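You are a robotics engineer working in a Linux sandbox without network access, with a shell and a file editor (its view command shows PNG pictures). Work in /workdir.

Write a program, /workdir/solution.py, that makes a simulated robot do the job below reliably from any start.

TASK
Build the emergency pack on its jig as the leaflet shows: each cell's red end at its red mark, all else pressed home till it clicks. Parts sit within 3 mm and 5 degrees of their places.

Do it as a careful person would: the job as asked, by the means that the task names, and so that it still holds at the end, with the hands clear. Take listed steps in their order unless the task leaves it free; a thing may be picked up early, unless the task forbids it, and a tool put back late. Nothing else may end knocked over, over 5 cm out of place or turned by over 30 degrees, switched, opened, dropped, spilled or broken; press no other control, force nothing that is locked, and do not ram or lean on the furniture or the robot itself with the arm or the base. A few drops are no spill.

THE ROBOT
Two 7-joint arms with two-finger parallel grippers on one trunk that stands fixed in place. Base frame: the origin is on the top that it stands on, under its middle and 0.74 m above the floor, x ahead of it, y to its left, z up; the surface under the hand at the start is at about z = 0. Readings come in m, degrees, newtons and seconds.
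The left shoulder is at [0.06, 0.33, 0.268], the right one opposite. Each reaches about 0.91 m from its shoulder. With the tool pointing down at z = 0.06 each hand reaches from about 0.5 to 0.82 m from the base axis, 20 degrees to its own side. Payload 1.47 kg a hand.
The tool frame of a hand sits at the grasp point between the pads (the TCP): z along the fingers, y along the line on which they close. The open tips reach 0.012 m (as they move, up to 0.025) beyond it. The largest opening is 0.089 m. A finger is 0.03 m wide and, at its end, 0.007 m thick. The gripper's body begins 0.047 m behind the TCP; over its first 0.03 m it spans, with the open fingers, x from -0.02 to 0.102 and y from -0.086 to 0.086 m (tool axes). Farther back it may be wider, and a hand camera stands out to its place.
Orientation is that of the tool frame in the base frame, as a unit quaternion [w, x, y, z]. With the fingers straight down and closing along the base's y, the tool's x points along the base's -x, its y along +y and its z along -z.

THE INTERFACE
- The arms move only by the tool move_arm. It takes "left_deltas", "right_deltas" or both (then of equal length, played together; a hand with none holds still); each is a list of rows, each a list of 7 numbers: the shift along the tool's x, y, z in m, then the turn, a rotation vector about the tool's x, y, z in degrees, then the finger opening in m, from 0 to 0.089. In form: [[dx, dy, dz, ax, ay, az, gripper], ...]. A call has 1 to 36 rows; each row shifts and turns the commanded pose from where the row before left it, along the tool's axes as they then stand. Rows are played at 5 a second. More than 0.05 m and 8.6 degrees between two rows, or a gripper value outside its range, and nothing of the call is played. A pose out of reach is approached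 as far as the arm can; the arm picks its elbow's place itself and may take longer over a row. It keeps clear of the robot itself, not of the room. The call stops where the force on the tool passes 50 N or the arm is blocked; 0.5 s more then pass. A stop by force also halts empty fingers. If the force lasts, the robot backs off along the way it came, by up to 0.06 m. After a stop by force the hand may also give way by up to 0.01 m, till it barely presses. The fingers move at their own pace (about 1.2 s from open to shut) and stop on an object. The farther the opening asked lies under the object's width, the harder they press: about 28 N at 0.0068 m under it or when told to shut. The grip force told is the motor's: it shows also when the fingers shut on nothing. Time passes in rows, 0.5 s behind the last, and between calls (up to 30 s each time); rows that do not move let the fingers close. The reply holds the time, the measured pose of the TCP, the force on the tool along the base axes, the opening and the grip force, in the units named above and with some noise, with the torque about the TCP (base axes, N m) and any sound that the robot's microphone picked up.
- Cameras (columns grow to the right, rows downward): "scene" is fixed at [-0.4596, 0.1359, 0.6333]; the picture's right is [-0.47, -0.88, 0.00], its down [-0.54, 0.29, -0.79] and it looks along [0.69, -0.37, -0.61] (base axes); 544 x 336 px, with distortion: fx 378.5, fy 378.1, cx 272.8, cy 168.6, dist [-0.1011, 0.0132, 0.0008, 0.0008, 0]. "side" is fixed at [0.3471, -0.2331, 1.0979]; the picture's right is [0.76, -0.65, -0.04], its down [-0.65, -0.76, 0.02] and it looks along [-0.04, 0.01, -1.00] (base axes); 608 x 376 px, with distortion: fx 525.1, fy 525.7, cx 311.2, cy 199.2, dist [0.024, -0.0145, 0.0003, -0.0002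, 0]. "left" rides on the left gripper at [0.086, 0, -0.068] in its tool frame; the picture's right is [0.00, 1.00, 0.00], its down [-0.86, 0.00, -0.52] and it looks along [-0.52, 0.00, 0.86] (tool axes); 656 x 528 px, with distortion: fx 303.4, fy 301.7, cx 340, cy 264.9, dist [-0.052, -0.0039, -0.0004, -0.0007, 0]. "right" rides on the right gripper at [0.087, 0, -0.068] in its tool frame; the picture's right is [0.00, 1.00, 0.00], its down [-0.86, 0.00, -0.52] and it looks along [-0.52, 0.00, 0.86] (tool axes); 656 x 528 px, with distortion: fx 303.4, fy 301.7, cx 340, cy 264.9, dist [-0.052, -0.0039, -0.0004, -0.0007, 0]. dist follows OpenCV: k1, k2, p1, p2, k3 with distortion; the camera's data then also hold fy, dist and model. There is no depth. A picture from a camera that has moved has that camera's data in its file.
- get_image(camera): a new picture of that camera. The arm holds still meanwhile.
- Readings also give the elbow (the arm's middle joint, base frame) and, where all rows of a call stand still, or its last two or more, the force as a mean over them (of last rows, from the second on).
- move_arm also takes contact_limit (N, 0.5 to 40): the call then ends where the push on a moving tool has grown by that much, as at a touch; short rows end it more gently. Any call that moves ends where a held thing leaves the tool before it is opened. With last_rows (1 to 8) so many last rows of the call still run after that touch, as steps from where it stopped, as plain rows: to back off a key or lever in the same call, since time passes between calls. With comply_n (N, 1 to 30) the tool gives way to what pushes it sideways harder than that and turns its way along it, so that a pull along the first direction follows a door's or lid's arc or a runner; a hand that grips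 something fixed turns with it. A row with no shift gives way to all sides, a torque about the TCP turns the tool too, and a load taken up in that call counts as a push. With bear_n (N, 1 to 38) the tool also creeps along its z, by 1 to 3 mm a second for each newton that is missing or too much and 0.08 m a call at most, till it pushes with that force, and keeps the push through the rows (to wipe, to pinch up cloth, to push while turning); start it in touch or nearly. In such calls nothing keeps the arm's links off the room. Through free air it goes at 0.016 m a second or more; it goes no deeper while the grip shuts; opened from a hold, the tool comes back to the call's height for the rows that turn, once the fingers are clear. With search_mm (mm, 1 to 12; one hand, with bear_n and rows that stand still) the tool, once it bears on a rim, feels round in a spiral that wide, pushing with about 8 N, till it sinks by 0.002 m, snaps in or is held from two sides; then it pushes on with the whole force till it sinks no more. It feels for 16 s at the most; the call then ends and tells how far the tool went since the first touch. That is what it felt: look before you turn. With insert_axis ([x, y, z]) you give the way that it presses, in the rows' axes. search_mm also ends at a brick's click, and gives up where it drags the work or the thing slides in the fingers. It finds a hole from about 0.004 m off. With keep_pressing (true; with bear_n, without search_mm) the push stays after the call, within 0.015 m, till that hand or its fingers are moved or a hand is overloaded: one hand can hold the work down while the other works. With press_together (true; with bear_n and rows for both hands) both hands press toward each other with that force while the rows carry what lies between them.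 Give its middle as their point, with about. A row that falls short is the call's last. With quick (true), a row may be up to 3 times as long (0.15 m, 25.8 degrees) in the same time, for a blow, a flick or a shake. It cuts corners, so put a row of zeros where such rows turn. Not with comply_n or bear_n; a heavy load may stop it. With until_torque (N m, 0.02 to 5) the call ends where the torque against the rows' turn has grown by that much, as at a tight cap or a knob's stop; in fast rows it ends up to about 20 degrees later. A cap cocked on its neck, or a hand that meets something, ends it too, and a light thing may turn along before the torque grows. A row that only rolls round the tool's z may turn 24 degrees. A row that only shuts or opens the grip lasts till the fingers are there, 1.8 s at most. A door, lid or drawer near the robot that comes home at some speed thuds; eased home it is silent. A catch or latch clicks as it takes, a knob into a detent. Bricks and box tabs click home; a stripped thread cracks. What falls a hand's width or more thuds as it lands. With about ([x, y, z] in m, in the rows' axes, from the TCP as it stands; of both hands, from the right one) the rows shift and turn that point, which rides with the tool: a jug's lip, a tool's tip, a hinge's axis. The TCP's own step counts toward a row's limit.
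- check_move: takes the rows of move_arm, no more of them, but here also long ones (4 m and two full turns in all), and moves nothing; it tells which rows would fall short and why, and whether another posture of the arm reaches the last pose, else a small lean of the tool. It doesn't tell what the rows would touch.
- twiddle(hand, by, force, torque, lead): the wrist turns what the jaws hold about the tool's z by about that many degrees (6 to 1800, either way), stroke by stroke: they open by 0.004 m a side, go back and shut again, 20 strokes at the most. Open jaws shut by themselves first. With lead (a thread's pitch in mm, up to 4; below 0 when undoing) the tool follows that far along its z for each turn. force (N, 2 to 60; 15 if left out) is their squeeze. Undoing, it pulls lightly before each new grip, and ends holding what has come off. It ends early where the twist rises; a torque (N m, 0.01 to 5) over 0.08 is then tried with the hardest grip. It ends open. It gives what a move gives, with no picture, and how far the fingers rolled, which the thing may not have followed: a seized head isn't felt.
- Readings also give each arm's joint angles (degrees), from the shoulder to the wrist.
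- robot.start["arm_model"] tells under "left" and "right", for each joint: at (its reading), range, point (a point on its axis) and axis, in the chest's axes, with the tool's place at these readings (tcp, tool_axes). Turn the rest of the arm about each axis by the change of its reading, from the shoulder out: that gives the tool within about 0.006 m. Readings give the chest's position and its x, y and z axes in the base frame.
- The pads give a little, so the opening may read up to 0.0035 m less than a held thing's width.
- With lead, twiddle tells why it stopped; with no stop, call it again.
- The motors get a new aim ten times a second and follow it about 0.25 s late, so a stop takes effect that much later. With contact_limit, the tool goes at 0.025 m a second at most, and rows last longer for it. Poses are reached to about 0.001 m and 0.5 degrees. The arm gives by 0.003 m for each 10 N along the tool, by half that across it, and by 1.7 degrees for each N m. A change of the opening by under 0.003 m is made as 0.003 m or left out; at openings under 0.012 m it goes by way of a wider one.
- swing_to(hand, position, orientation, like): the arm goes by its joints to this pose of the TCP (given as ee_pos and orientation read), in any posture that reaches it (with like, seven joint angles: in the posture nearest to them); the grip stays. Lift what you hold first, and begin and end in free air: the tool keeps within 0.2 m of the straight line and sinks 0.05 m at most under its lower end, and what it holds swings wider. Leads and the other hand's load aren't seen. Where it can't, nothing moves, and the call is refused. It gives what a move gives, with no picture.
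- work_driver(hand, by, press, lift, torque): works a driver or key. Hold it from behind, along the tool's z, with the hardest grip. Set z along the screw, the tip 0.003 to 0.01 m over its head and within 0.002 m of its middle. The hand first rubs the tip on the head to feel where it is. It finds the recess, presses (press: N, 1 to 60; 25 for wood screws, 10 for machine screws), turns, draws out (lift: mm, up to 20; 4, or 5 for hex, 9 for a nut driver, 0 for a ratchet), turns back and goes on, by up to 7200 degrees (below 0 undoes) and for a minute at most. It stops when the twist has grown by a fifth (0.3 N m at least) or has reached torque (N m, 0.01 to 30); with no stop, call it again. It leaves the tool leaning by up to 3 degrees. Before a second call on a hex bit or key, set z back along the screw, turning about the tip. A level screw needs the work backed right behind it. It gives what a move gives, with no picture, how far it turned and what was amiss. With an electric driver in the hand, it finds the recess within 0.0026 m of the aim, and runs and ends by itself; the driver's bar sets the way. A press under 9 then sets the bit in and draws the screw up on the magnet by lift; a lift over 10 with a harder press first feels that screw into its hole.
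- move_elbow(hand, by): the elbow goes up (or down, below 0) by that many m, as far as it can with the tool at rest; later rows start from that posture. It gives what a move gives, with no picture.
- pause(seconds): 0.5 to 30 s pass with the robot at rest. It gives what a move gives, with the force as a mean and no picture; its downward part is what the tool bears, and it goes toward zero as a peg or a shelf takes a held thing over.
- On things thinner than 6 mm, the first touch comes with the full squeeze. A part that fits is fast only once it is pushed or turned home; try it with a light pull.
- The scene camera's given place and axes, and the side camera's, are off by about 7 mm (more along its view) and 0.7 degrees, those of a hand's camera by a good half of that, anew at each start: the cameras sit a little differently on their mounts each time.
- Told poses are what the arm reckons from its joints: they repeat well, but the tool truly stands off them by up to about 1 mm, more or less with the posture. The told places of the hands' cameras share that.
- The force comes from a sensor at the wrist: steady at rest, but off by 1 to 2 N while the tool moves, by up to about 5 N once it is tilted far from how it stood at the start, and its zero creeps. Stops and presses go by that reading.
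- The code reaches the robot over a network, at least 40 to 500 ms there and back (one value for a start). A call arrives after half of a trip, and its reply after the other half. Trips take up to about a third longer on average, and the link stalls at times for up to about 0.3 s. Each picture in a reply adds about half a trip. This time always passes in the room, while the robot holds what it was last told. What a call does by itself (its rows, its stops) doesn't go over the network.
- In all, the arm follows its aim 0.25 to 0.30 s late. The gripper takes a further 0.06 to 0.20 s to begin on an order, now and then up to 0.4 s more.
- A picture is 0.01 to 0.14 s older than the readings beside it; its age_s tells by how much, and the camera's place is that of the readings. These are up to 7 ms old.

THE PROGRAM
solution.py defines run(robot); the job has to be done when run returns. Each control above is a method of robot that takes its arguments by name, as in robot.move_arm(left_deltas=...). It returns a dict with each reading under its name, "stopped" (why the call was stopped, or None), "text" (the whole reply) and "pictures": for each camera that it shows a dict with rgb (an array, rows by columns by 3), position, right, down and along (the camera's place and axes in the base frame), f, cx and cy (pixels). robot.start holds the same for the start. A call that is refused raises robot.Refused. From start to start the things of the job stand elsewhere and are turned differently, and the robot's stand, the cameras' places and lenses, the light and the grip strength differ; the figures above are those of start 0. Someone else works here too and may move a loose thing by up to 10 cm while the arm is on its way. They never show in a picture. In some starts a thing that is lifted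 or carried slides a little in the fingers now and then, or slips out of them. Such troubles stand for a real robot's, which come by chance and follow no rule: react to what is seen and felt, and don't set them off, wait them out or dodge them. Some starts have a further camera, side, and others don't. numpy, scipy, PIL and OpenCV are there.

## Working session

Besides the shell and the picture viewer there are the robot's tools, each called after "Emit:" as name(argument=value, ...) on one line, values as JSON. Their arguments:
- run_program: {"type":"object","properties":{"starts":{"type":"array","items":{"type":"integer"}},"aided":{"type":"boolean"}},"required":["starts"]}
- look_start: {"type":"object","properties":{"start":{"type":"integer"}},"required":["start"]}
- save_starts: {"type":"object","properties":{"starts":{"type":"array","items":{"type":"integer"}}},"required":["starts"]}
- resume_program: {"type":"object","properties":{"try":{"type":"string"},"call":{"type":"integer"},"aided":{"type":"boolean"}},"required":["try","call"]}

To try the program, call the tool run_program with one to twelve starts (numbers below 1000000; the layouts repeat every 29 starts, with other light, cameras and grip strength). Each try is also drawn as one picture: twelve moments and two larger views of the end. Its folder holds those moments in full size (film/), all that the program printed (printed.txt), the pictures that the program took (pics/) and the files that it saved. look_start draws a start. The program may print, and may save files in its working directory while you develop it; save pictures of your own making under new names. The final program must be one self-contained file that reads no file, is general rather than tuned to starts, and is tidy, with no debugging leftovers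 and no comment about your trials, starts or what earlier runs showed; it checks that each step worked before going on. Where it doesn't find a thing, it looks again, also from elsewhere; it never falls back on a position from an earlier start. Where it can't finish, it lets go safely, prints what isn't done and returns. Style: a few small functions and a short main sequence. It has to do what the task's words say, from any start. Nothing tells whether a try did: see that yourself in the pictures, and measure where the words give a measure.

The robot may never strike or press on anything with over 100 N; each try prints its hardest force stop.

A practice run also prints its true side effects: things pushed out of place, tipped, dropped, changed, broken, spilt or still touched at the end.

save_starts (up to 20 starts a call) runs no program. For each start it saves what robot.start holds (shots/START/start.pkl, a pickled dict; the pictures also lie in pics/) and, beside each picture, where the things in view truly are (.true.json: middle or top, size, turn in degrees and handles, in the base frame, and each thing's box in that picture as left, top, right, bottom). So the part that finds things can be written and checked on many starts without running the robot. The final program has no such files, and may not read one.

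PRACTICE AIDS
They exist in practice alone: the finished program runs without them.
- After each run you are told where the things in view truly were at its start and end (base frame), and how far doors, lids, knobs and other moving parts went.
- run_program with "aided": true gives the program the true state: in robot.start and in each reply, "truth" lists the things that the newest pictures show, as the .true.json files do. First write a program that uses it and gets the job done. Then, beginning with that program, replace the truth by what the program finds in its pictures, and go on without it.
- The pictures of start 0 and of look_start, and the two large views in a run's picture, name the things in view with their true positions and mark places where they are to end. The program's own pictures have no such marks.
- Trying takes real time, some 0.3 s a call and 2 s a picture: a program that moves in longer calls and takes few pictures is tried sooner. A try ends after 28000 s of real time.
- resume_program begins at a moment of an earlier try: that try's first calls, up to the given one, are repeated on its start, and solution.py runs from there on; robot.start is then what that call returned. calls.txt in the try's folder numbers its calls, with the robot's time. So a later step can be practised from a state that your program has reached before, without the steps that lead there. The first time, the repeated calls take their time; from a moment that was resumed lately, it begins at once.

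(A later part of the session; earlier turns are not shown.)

View /workdir/view/side0.png

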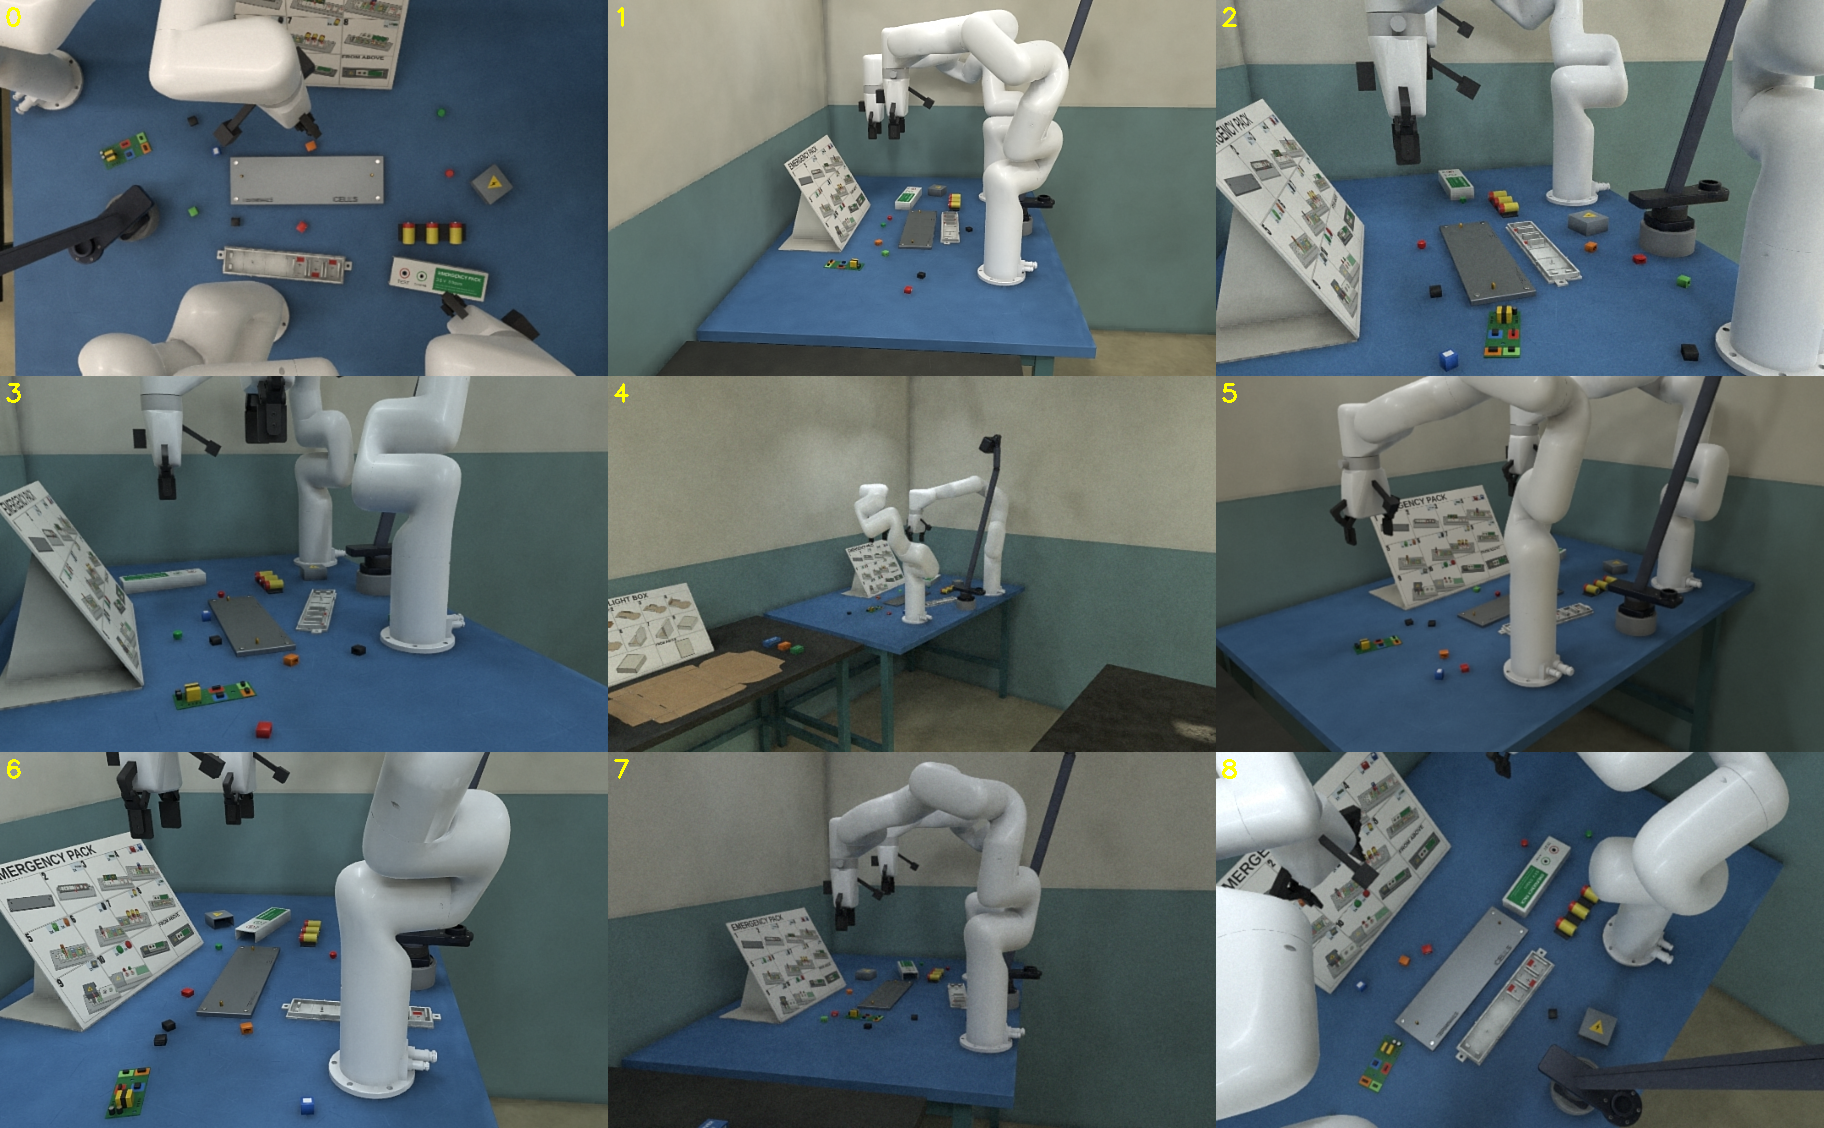

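View /workdir/view/scene0.png

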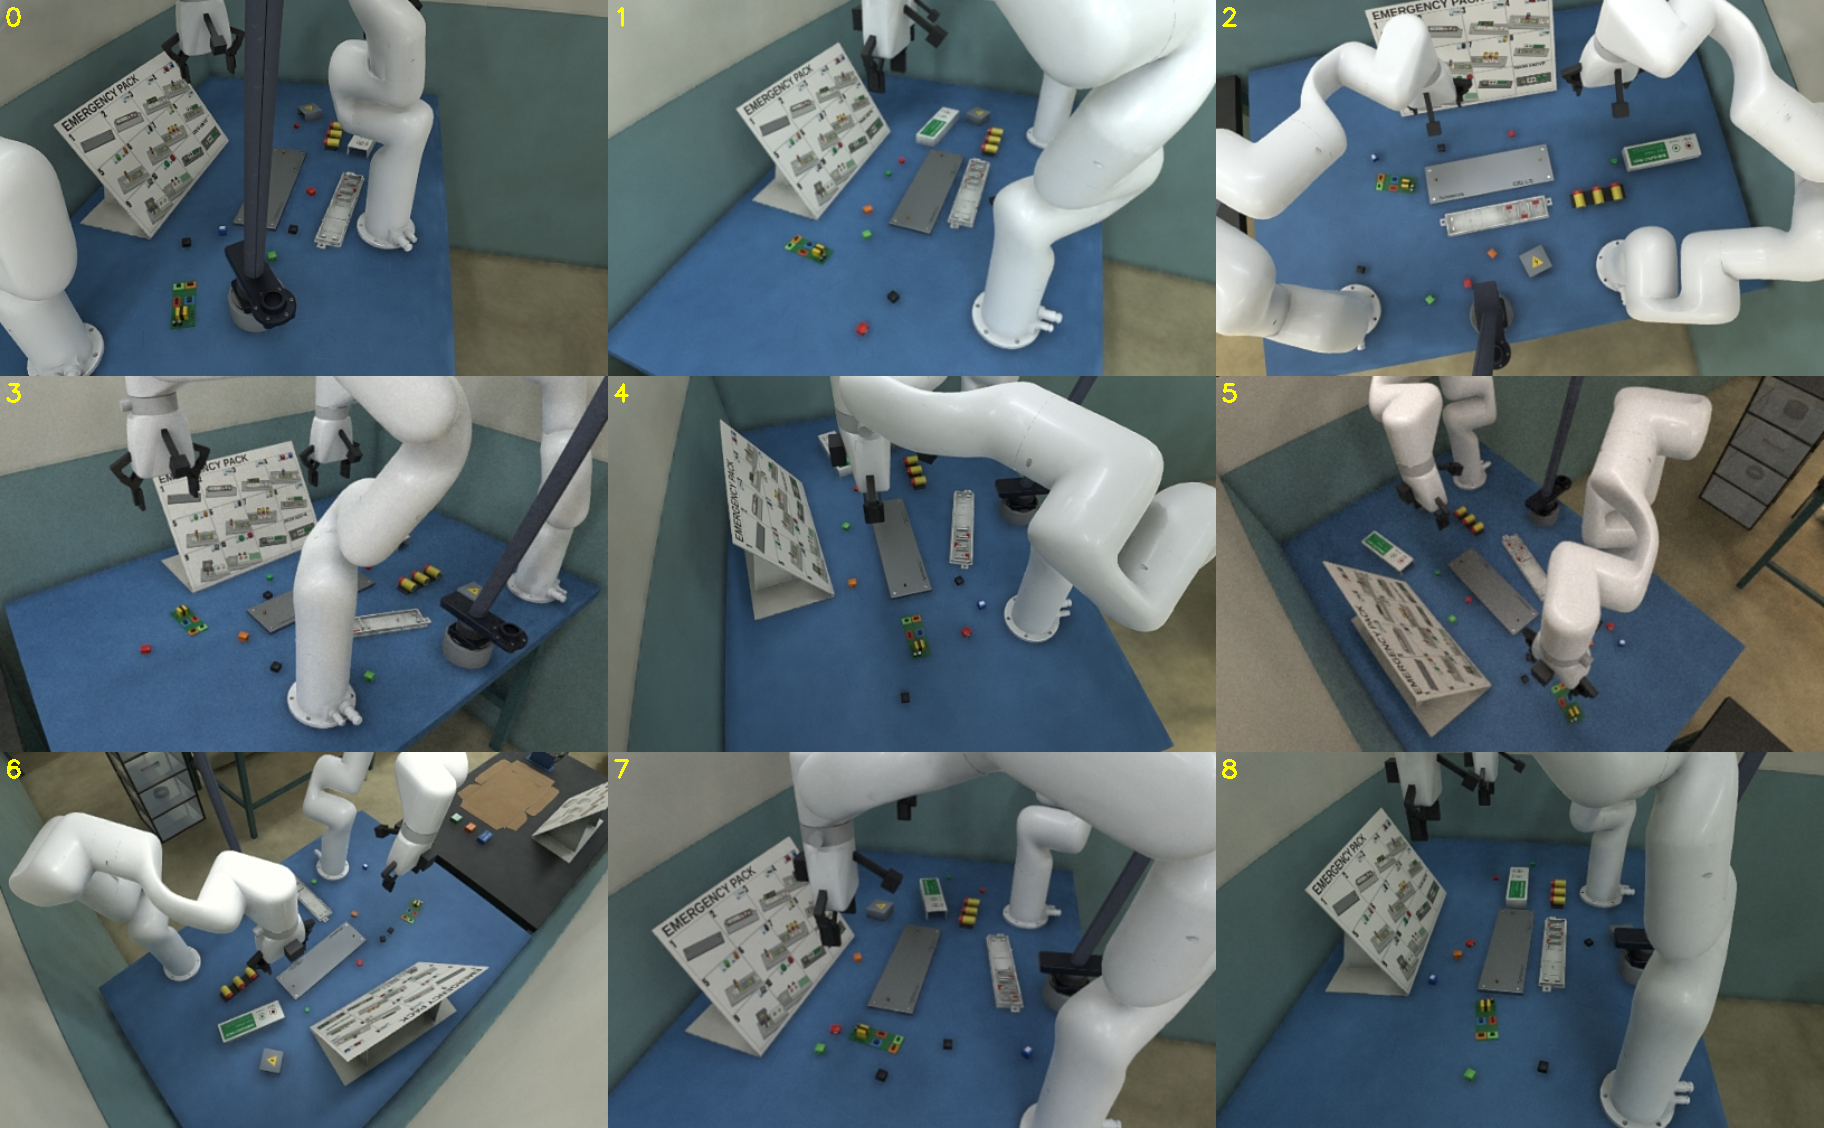

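```bash
cd /workdir; cat > lay.py <<'E'
import json,glob,sys
def truth(i):
    T={}
    for f in glob.glob(f'shots/{i}/pics/*.true.json'):
        for t in json.load(open(f))['things']:
            T[(t['name'],tuple(t['centre']))]=t
    return sorted(T.values(),key=lambda t:t['name'])
if __name__=='__main__':
    names={}
    for i in range(29):
        for t in truth(i):
            names.setdefault(t['name'],[]).append((i,t))
    for n,l in names.items():
        print(n, set(tuple(t['size']) for i,t in l), set(k for i,t in l for k in t))
        print('   ',' '.join(f"{i}:({t['centre'][0]:.2f},{t['centre'][1]:.2f},{t['yaw']:.0f},t{t['tilt']})" for i,t in l))
E
python3 lay.py
```

```text
blue relay {(0.017, 0.016, 0.017)} {'name', 'centre', 'tilt', 'foot_top_z', 'box', 'size', 'yaw'}
    0:(0.22,-0.01,63,t0) 2:(0.44,0.24,23,t0) 3:(0.40,0.12,93,t0) 4:(0.17,0.28,-170,t0) 5:(0.19,0.47,123,t0) 6:(0.14,0.43,-168,t0) 7:(0.10,0.17,50,t0) 8:(0.47,0.07,80,t0) 9:(0.30,0.12,79,t0) 10:(0.32,0.51,142,t0) 11:(0.14,-0.15,-5,t0) 12:(0.39,0.12,-130,t0) 13:(0.16,-0.14,-167,t0) 14:(0.16,0.50,-38,t0) 15:(0.44,0.50,10,t0) 16:(0.23,0.22,18,t0) 17:(0.11,0.11,-158,t0) 18:(0.47,0.00,-83,t0) 19:(0.48,0.30,130,t0) 20:(0.41,-0.07,109,t0) 21:(0.55,-0.02,143,t0) 22:(0.24,0.38,43,t0) 23:(0.26,0.22,-103,t0) 24:(0.11,-0.05,-24,t0) 25:(0.26,0.00,120,t0) 26:(0.41,0.27,86,t0) 27:(0.12,0.04,-41,t0) 28:(0.37,0.13,-126,t0)
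charger board {(0.106, 0.044, 0.019)} {'name', 'centre', 'tilt', 'foot_top_z', 'box', 'size', 'yaw'}
    0:(0.07,0.12,161,t0) 1:(0.49,0.32,175,t0) 2:(0.36,0.20,-106,t0) 3:(0.42,0.45,7,t0) 4:(0.33,0.34,97,t0) 5:(0.42,0.47,70,t0) 6:(0.39,0.43,109,t0) 7:(0.39,0.16,-14,t0) 8:(0.34,0.17,-81,t0) 9:(0.10,0.14,147,t0) 10:(0.37,0.41,-83,t0) 11:(-0.02,-0.14,74,t0) 12:(0.31,0.40,151,t0) 13:(0.39,0.02,117,t0) 14:(0.37,0.47,-169,t0) 15:(0.42,0.36,-123,t0) 16:(0.37,0.28,69,t0) 17:(0.26,0.12,-180,t0) 18:(0.33,0.16,-160,t0) 19:(0.30,0.24,180,t0) 20:(0.15,0.08,143,t0) 21:(0.19,0.15,145,t0) 22:(0.38,0.41,-23,t0) 23:(0.35,0.22,-115,t0) 24:(0.21,0.03,143,t0) 25:(0.46,0.30,-96,t0) 26:(0.42,0.40,-93,t0) 27:(0.46,0.43,35,t0) 28:(0.22,-0.10,54,t0)
cord grip {(0.012, 0.018, 0.017)} {'name', 'centre', 'tilt', 'foot_top_z', 'box', 'size', 'yaw'}
    0:(0.23,0.07,-20,t90) 0:(0.15,-0.15,-43,t90) 1:(0.15,0.02,38,t90) 1:(0.27,0.36,-113,t90) 2:(0.43,0.07,-2,t90) 2:(0.16,0.31,159,t90) 3:(0.18,0.36,-149,t90) 3:(0.40,0.25,-166,t90) 4:(0.37,0.48,-179,t90) 4:(0.21,0.21,113,t90) 5:(0.45,0.35,161,t90) 5:(0.40,0.32,131,t90) 6:(0.41,0.26,-126,t90) 6:(0.40,0.30,105,t90) 7:(0.36,0.25,75,t90) 7:(0.25,0.16,92,t90) 8:(0.11,-0.10,-145,t90) 8:(0.22,0.28,-12,t90) 9:(0.27,-0.12,-162,t90) 9:(0.26,-0.05,15,t90) 10:(0.13,0.14,-92,t90) 10:(0.30,0.38,19,t90) 11:(0.48,-0.05,-143,t90) 11:(0.11,-0.23,-49,t90) 12:(0.21,0.35,111,t90) 12:(0.05,0.06,32,t90) 13:(0.09,0.05,142,t90) 13:(0.22,0.26,53,t90) 14:(0.34,0.39,-147,t90) 14:(0.09,0.42,-1,t90) 15:(0.47,0.20,65,t90) 15:(0.49,0.28,-13,t90) 16:(0.43,0.03,169,t90) 16:(0.19,0.12,40,t90) 17:(0.40,0.09,-134,t90) 17:(0.46,-0.00,52,t90) 18:(0.06,0.13,-22,t90) 18:(0.31,0.08,45,t90) 19:(0.48,0.09,166,t90) 19:(0.16,-0.02,155,t90) 20:(0.19,-0.01,-10,t90) 21:(0.21,-0.02,-123,t90) 21:(0.50,0.19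,-39,t90) 22:(0.26,0.21,50,t90) 22:(0.30,0.28,37,t90) 23:(0.26,0.36,50,t90) 23:(0.18,0.16,-100,t90) 24:(0.28,-0.34,-109,t90) 24:(0.20,-0.15,30,t90) 25:(0.27,0.34,132,t90) 25:(0.30,0.56,-144,t90) 26:(0.45,0.23,131,t90) 26:(0.42,0.05,-12,t90) 27:(0.18,0.01,-18,t90) 27:(0.17,0.29,-43,t90) 28:(0.39,0.17,-16,t90) 28:(0.23,-0.22,77,t90)
emergency pack leaflet {(0.42, 0.193, 0.265)} {'name', 'centre', 'tilt', 'foot_top_z', 'box', 'size', 'yaw'}
    0:(0.49,0.06,-44,t0) 1:(0.62,0.02,-90,t0) 2:(0.64,-0.05,-90,t0) 3:(0.62,0.20,-85,t0) 4:(0.65,0.03,-77,t0) 5:(0.61,0.09,-93,t0) 6:(0.61,0.07,-98,t0) 7:(0.65,0.01,-102,t0) 8:(0.61,-0.09,-89,t0) 9:(0.47,0.31,-10,t0) 10:(0.57,0.22,-90,t0) 11:(0.59,0.07,-43,t0) 12:(0.55,0.23,-90,t0) 13:(0.57,0.10,-90,t0) 14:(0.61,0.23,-82,t0) 15:(0.62,0.14,-95,t0) 16:(0.63,0.03,-86,t0) 17:(0.64,-0.11,-92,t0) 18:(0.65,-0.21,-94,t0) 19:(0.66,-0.05,-76,t0) 20:(0.63,-0.09,-47,t0) 21:(0.40,0.34,9,t0) 22:(0.51,0.03,-84,t0) 23:(0.63,0.02,-88,t0) 24:(0.60,-0.01,-37,t0) 25:(0.64,0.10,-92,t0) 26:(0.63,0.13,-95,t0) 27:(0.64,0.07,-90,t0) 28:(0.39,0.31,-6,t0)
green charge lens {(0.016, 0.016, 0.014)} {'name', 'centre', 'tilt', 'foot_top_z', 'box', 'size', 'yaw'}
    0:(0.62,-0.26,-151,t0) 1:(0.44,0.01,-84,t0) 2:(0.32,-0.37,48,t0) 3:(0.46,0.21,-24,t0) 4:(0.41,-0.18,-109,t0) 5:(0.41,-0.07,-102,t0) 6:(0.44,-0.10,-82,t0) 7:(0.29,-0.53,12,t0) 8:(0.27,-0.50,-37,t0) 9:(0.62,0.10,83,t0) 10:(0.17,-0.08,-70,t0) 11:(0.59,-0.31,-83,t0) 12:(0.01,0.10,77,t0) 13:(0.37,-0.41,109,t0) 14:(0.36,-0.05,-27,t0) 15:(0.49,0.10,-65,t0) 16:(0.17,-0.34,10,t0) 17:(0.34,-0.44,-3,t0) 18:(0.52,-0.09,-6,t0) 19:(0.37,-0.34,-138,t0) 20:(0.49,-0.14,162,t0) 21:(0.65,0.07,178,t0) 22:(0.35,-0.31,120,t0) 23:(0.20,-0.20,69,t0) 24:(0.71,-0.27,177,t0) 25:(0.49,-0.13,-151,t0) 26:(0.20,-0.03,-101,t0) 27:(0.45,-0.02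,57,t0) 28:(0.70,-0.06,-120,t0)
green lamp terminal {(0.013, 0.016, 0.016)} {'name', 'centre', 'tilt', 'foot_top_z', 'box', 'size', 'yaw'}
    0:(0.10,-0.07,166,t90) 1:(0.39,0.24,140,t90) 2:(0.06,0.14,-58,t90) 3:(0.06,0.22,22,t90) 4:(0.47,-0.00,145,t90) 5:(0.48,0.09,-170,t90) 7:(0.49,0.20,84,t90) 8:(0.35,0.30,66,t90) 9:(0.19,-0.05,99,t90) 10:(0.44,0.15,-14,t90) 11:(0.22,-0.23,126,t90) 12:(0.18,0.53,20,t90) 13:(0.07,0.22,-77,t90) 14:(0.41,0.34,-3,t90) 15:(0.32,0.42,-143,t90) 16:(0.21,0.00,57,t90) 17:(0.20,0.17,-81,t90) 18:(0.48,-0.09,-54,t90) 19:(0.14,0.24,-93,t90) 20:(0.34,-0.03,140,t90) 21:(0.18,0.04,64,t90) 22:(0.11,0.17,-122,t90) 23:(0.49,0.01,100,t90) 24:(0.30,0.08,80,t90) 25:(0.17,0.43,166,t90) 26:(0.31,0.28,72,t90) 27:(0.12,0.27,-86,t90) 28:(0.14,0.00,-34,t90)
grey terminal cover {(0.06, 0.058, 0.03)} {'name', 'centre', 'tilt', 'foot_top_z', 'box', 'size', 'yaw'}
    0:(0.60,-0.44,86,t0) 1:(0.29,-0.36,-109,t0) 2:(0.11,-0.12,-73,t0) 3:(0.11,-0.16,179,t0) 4:(0.32,-0.35,-34,t0) 5:(0.26,-0.33,-27,t0) 6:(0.50,-0.27,132,t0) 7:(0.47,-0.29,-106,t0) 8:(0.03,-0.12,-169,t0) 9:(0.86,-0.19,-32,t0) 10:(0.14,-0.18,120,t0) 11:(0.52,-0.53,-168,t0) 12:(0.00,-0.17,100,t0) 13:(0.08,-0.17,150,t0) 14:(0.32,-0.24,-82,t0) 15:(0.38,-0.34,-139,t0) 16:(0.20,-0.13,-103,t0) 17:(0.18,-0.44,129,t0) 18:(0.14,-0.44,47,t0) 19:(0.20,-0.29,125,t0) 20:(0.64,-0.42,-5,t0) 21:(0.82,-0.14,25,t0) 22:(0.14,-0.16,73,t0) 23:(0.34,-0.42,119,t0) 24:(0.45,-0.57,-16,t0) 25:(0.29,-0.28,110,t0) 26:(0.46,-0.27,-147,t0) 27:(0.48,-0.10,-99,t0) 28:(0.80,0.01,136,t0)
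long pack lid {(0.192, 0.058, 0.03)} {'name', 'centre', 'tilt', 'foot_top_z', 'box', 'size', 'yaw'}
    0:(0.39,-0.51,-51,t0) 1:(0.39,-0.26,84,t0) 2:(0.32,-0.49,92,t0) 3:(0.48,-0.17,13,t0) 4:(0.49,-0.31,110,t0) 5:(0.48,-0.24,-82,t0) 6:(0.37,-0.25,-105,t0) 7:(0.33,-0.38,-78,t0) 8:(0.31,-0.34,91,t0) 9:(0.77,0.13,77,t0) 10:(0.44,-0.16,103,t0) 11:(0.71,-0.33,51,t0) 12:(0.48,-0.12,-133,t0) 13:(0.40,-0.24,-154,t0) 14:(0.45,-0.22,-63,t0) 15:(0.42,-0.19,-76,t0) 16:(0.49,-0.34,-146,t0) 17:(0.55,-0.47,117,t0) 18:(0.36,-0.50,68,t0) 19:(0.46,-0.21,72,t0) 20:(0.26,-0.47,-37,t0) 21:(0.73,0.24,-59,t0) 22:(0.53,-0.33,127,t0) 23:(0.53,-0.37,-144,t0) 24:(0.63,-0.33,-38,t0) 25:(0.38,-0.23,-93,t0) 26:(0.39,-0.16,170,t0) 27:(0.42,-0.27,-20,t0) 28:(0.71,0.11,175,t0)
orange mains terminal {(0.013, 0.019, 0.016)} {'name', 'centre', 'tilt', 'foot_top_z', 'box', 'size', 'yaw'}
    0:(0.38,-0.14,-110,t90) 1:(0.42,0.16,138,t90) 2:(0.14,-0.02,-54,t90) 3:(0.29,0.37,-55,t90) 4:(0.46,0.18,-84,t90) 5:(0.25,0.41,-36,t90) 6:(0.27,0.25,-63,t90) 7:(0.49,-0.08,-155,t90) 8:(0.43,-0.02,-80,t90) 9:(0.21,-0.09,121,t90) 10:(0.44,0.47,6,t90) 11:(0.39,-0.01,46,t90) 12:(0.14,0.38,36,t90) 13:(0.27,0.27,-43,t90) 14:(0.24,0.45,-68,t90) 15:(0.44,0.55,-109,t90) 16:(0.23,0.17,-127,t90) 17:(0.17,0.05,-69,t90) 18:(0.11,0.09,-148,t90) 19:(0.39,0.26,153,t90) 20:(0.30,-0.00,84,t90) 21:(0.27,0.05,8,t90) 22:(0.39,0.30,-147,t90) 23:(0.20,0.23,-10,t90) 24:(0.07,-0.08,143,t90) 25:(0.42,0.42,-16,t90) 26:(0.29,0.48,-19,t90) 27:(0.44,0.24,-124,t90) 28:(0.29,0.15,-98,t90)
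red fuse {(0.019, 0.011, 0.016)} {'name', 'centre', 'tilt', 'foot_top_z', 'box', 'size', 'yaw'}
    0:(0.25,-0.25,12,t90) 1:(0.29,0.45,-99,t90) 2:(0.08,0.05,1,t90) 3:(0.37,0.56,70,t90) 4:(0.22,0.35,-163,t90) 5:(0.17,0.42,153,t90) 6:(0.42,0.14,-21,t90) 7:(0.48,0.15,-171,t90) 8:(0.41,-0.07,-132,t90) 9:(0.31,-0.20,-52,t90) 10:(0.21,0.42,-31,t90) 11:(0.26,0.12,-109,t90) 12:(0.38,0.21,-94,t90) 13:(0.33,0.27,129,t90) 14:(0.29,0.42,76,t90) 15:(0.44,0.06,175,t90) 16:(0.23,0.32,41,t90) 17:(0.49,0.07,-141,t90) 18:(0.55,0.08,-86,t90) 19:(0.23,0.33,-33,t90) 20:(0.09,-0.10,39,t90) 21:(0.51,0.14,-35,t90) 22:(0.14,0.07,126,t90) 23:(0.13,-0.08,103,t90) 24:(0.14,-0.14,-67,t90) 25:(0.27,0.07,88,t90) 26:(0.23,0.36,-30,t90) 27:(0.17,0.19,-157,t90) 28:(0.06,0.13,-159,t90)
red test button {(0.016, 0.016, 0.014)} {'name', 'centre', 'tilt', 'foot_top_z', 'box', 'size', 'yaw'}
    0:(0.55,-0.37,-3,t0) 1:(0.42,-0.05,97,t0) 2:(0.44,-0.12,37,t0) 3:(0.36,-0.03,-64,t0) 4:(0.44,-0.15,-101,t0) 5:(0.41,0.07,-110,t0) 6:(0.17,-0.09,-118,t0) 7:(0.18,-0.46,163,t0) 8:(0.38,-0.40,2,t0) 9:(0.59,-0.24,19,t0) 10:(0.35,-0.07,148,t0) 11:(0.56,-0.09,85,t0) 12:(0.35,-0.03,-148,t0) 13:(0.23,-0.24,87,t0) 14:(0.49,-0.03,-151,t0) 15:(0.17,0.00,-29,t0) 16:(0.50,-0.22,-103,t0) 17:(0.48,-0.20,146,t0) 18:(0.52,-0.20,161,t0) 19:(0.31,-0.42,72,t0) 20:(0.30,-0.38,-150,t0) 21:(0.57,0.16,-172,t0) 22:(0.32,-0.41,-66,t0) 24:(0.45,-0.06,-174,t0) 25:(0.49,-0.08,56,t0) 26:(0.14,-0.08,149,t0) 27:(0.13,-0.11,115,t0) 28:(0.63,-0.26,165,t0)
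white pack case {(0.284, 0.058, 0.016)} {'name', 'centre', 'tilt', 'foot_top_z', 'box', 'size', 'yaw'}
    0:(0.17,-0.28,-46,t0) 1:(0.22,-0.00,-87,t0) 2:(0.23,-0.05,-89,t0) 3:(0.18,0.12,69,t0) 4:(0.16,0.03,77,t0) 5:(0.19,0.11,-106,t0) 6:(0.09,0.16,-179,t0) 7:(0.13,-0.09,94,t0) 8:(0.20,-0.06,-93,t0) 9:(0.49,-0.10,-5,t0) 10:(0.24,0.22,-88,t0) 11:(0.30,-0.19,-39,t0) 12:(0.17,0.14,-89,t0) 13:(0.18,0.06,81,t0) 14:(0.20,0.22,73,t0) 15:(0.23,0.22,64,t0) 16:(0.12,0.08,-83,t0) 17:(0.18,-0.13,112,t0) 18:(0.14,-0.13,64,t0) 19:(0.26,-0.01,-84,t0) 20:(0.23,-0.21,-47,t0) 21:(0.47,-0.13,-11,t0) 22:(0.25,-0.01,-86,t0) 23:(0.25,-0.00,-87,t0) 24:(0.33,-0.27,-37,t0) 25:(0.20,0.15,92,t0) 26:(0.20,0.17,109,t0) 27:(0.26,0.10,-86,t0) 28:(0.43,-0.18,137,t0)
yellow cell {(0.023, 0.043, 0.023)} {'name', 'centre', 'tilt', 'foot_top_z', 'box', 'size', 'yaw'}
    0:(0.41,-0.40,-41,t9) 0:(0.45,-0.43,-41,t9) 0:(0.48,-0.47,-41,t9) 1:(0.21,-0.19,-88,t9) 1:(0.21,-0.24,-88,t9) 1:(0.21,-0.28,-88,t9) 2:(0.24,-0.26,-89,t9) 2:(0.24,-0.31,-89,t9) 2:(0.24,-0.35,-89,t9) 3:(0.24,-0.06,-86,t9) 3:(0.24,-0.10,-86,t9) 3:(0.24,-0.15,-86,t9) 4:(0.26,-0.15,-83,t9) 4:(0.27,-0.19,-83,t9) 4:(0.27,-0.24,-83,t9) 5:(0.21,-0.11,-93,t9) 5:(0.21,-0.16,-93,t9) 5:(0.20,-0.21,-93,t9) 6:(0.24,-0.17,-87,t9) 6:(0.24,-0.21,-87,t9) 6:(0.24,-0.26,-87,t9) 7:(0.22,-0.27,-97,t9) 7:(0.22,-0.32,-97,t9) 7:(0.21,-0.36,-97,t9) 8:(0.19,-0.27,-93,t9) 8:(0.19,-0.32,-93,t9) 8:(0.19,-0.37,-93,t9) 9:(0.68,-0.11,-4,t9) 9:(0.72,-0.12,-4,t9) 9:(0.77,-0.12,-4,t9) 10:(0.25,-0.05,-89,t9) 10:(0.25,-0.09,-89,t9) 10:(0.25,-0.14,-89,t9) 11:(0.45,-0.33,-41,t9) 11:(0.48,-0.36,-41,t9) 11:(0.52,-0.39,-41,t9) 12:(0.16,-0.08,-92,t9) 12:(0.16,-0.13,-92,t9) 12:(0.16,-0.18,-92,t9) 13:(0.18,-0.21,-88,t9) 13:(0.18,-0.26,-88,t9) 13:(0.18,-0.31,-88,t9) 14:(0.26,-0.07,-89,t9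) 14:(0.26,-0.12,-89,t9) 14:(0.26,-0.17,-89,t9) 15:(0.24,-0.09,-95,t9) 15:(0.23,-0.14,-95,t9) 15:(0.23,-0.19,-95,t9) 16:(0.25,-0.23,-87,t9) 16:(0.26,-0.28,-87,t9) 16:(0.26,-0.33,-87,t9) 17:(0.26,-0.34,-89,t9) 17:(0.26,-0.39,-89,t9) 17:(0.26,-0.44,-89,t9) 18:(0.25,-0.37,-91,t9) 18:(0.25,-0.42,-91,t9) 18:(0.25,-0.47,-91,t9) 19:(0.28,-0.21,-84,t9) 19:(0.28,-0.26,-84,t9) 19:(0.28,-0.31,-84,t9) 20:(0.42,-0.41,-45,t9) 20:(0.46,-0.44,-45,t9) 20:(0.49,-0.47,-45,t9) 21:(0.68,-0.04,2,t9) 21:(0.73,-0.04,2,t9) 21:(0.78,-0.04,2,t9) 22:(0.26,-0.21,-83,t9) 22:(0.27,-0.26,-83,t9) 22:(0.27,-0.31,-83,t9) 23:(0.26,-0.25,-86,t9) 23:(0.26,-0.30,-86,t9) 23:(0.27,-0.35,-86,t9) 24:(0.47,-0.39,-39,t9) 24:(0.51,-0.42,-39,t9) 24:(0.55,-0.45,-39,t9) 25:(0.23,-0.10,-94,t9) 25:(0.23,-0.15,-94,t9) 25:(0.22,-0.19,-94,t9) 26:(0.24,-0.14,-87,t9) 26:(0.25,-0.19,-87,t9) 26:(0.25,-0.24,-87,t9) 27:(0.26,-0.16,-90,t9) 27:(0.26,-0.20,-90,t9) 27:(0.26,-0.25,-90,t9) 28:(0.65,-0.12,-5,t9) 28:(0.70,-0.12,-5,t9) 28:(0.74,-0.13,-5,t9)
```

Emit:
look_start(start=8)

```text
time_s: 0.0
left_ee_pos: [0.4628, -0.0114, 0.3406]
left_orientation: [0.0, 0.0, 1.0, 0.0]
left_ft_force: [0.0, 0.0, 0.0]
left_moment: [0.0, 0.0, 0.0]
left_opening: 0.0887
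left_grasp_force: 0.1
left_joint angles: [26.9, 10.4, 15.2, 86.1, -2.7, 83.9, -137.8]
left_elbow: [0.145, 0.2711, 0.547]
right_ee_pos: [0.4029, -0.4164, 0.2653]
right_orientation: [-0.001, 0.0, 1.0, 0.0]
right_ft_force: [0.0, 0.0, 0.0]
right_moment: [0.0, 0.0, 0.0]
right_opening: 0.0887
right_grasp_force: 0.1
right_joint angles: [-61.8, -32.1, 39.3, 133.1, 20.5, 73.8, 147.0]
right_elbow: [0.0321, -0.2071, 0.5381]
chest position: [-0.0, 0.0, 0.268]
chest axes: [[1.0, -0.0001, 0.0], [0.0001, 1.0, 0.0], [0.0, 0.0, 1.0]]
pictures: runs/003_start8/pics/000_scene.png, runs/003_start8/pics/000_right.png, runs/003_start8/pics/000_left.png, runs/003_start8/pics/000_side.png
```

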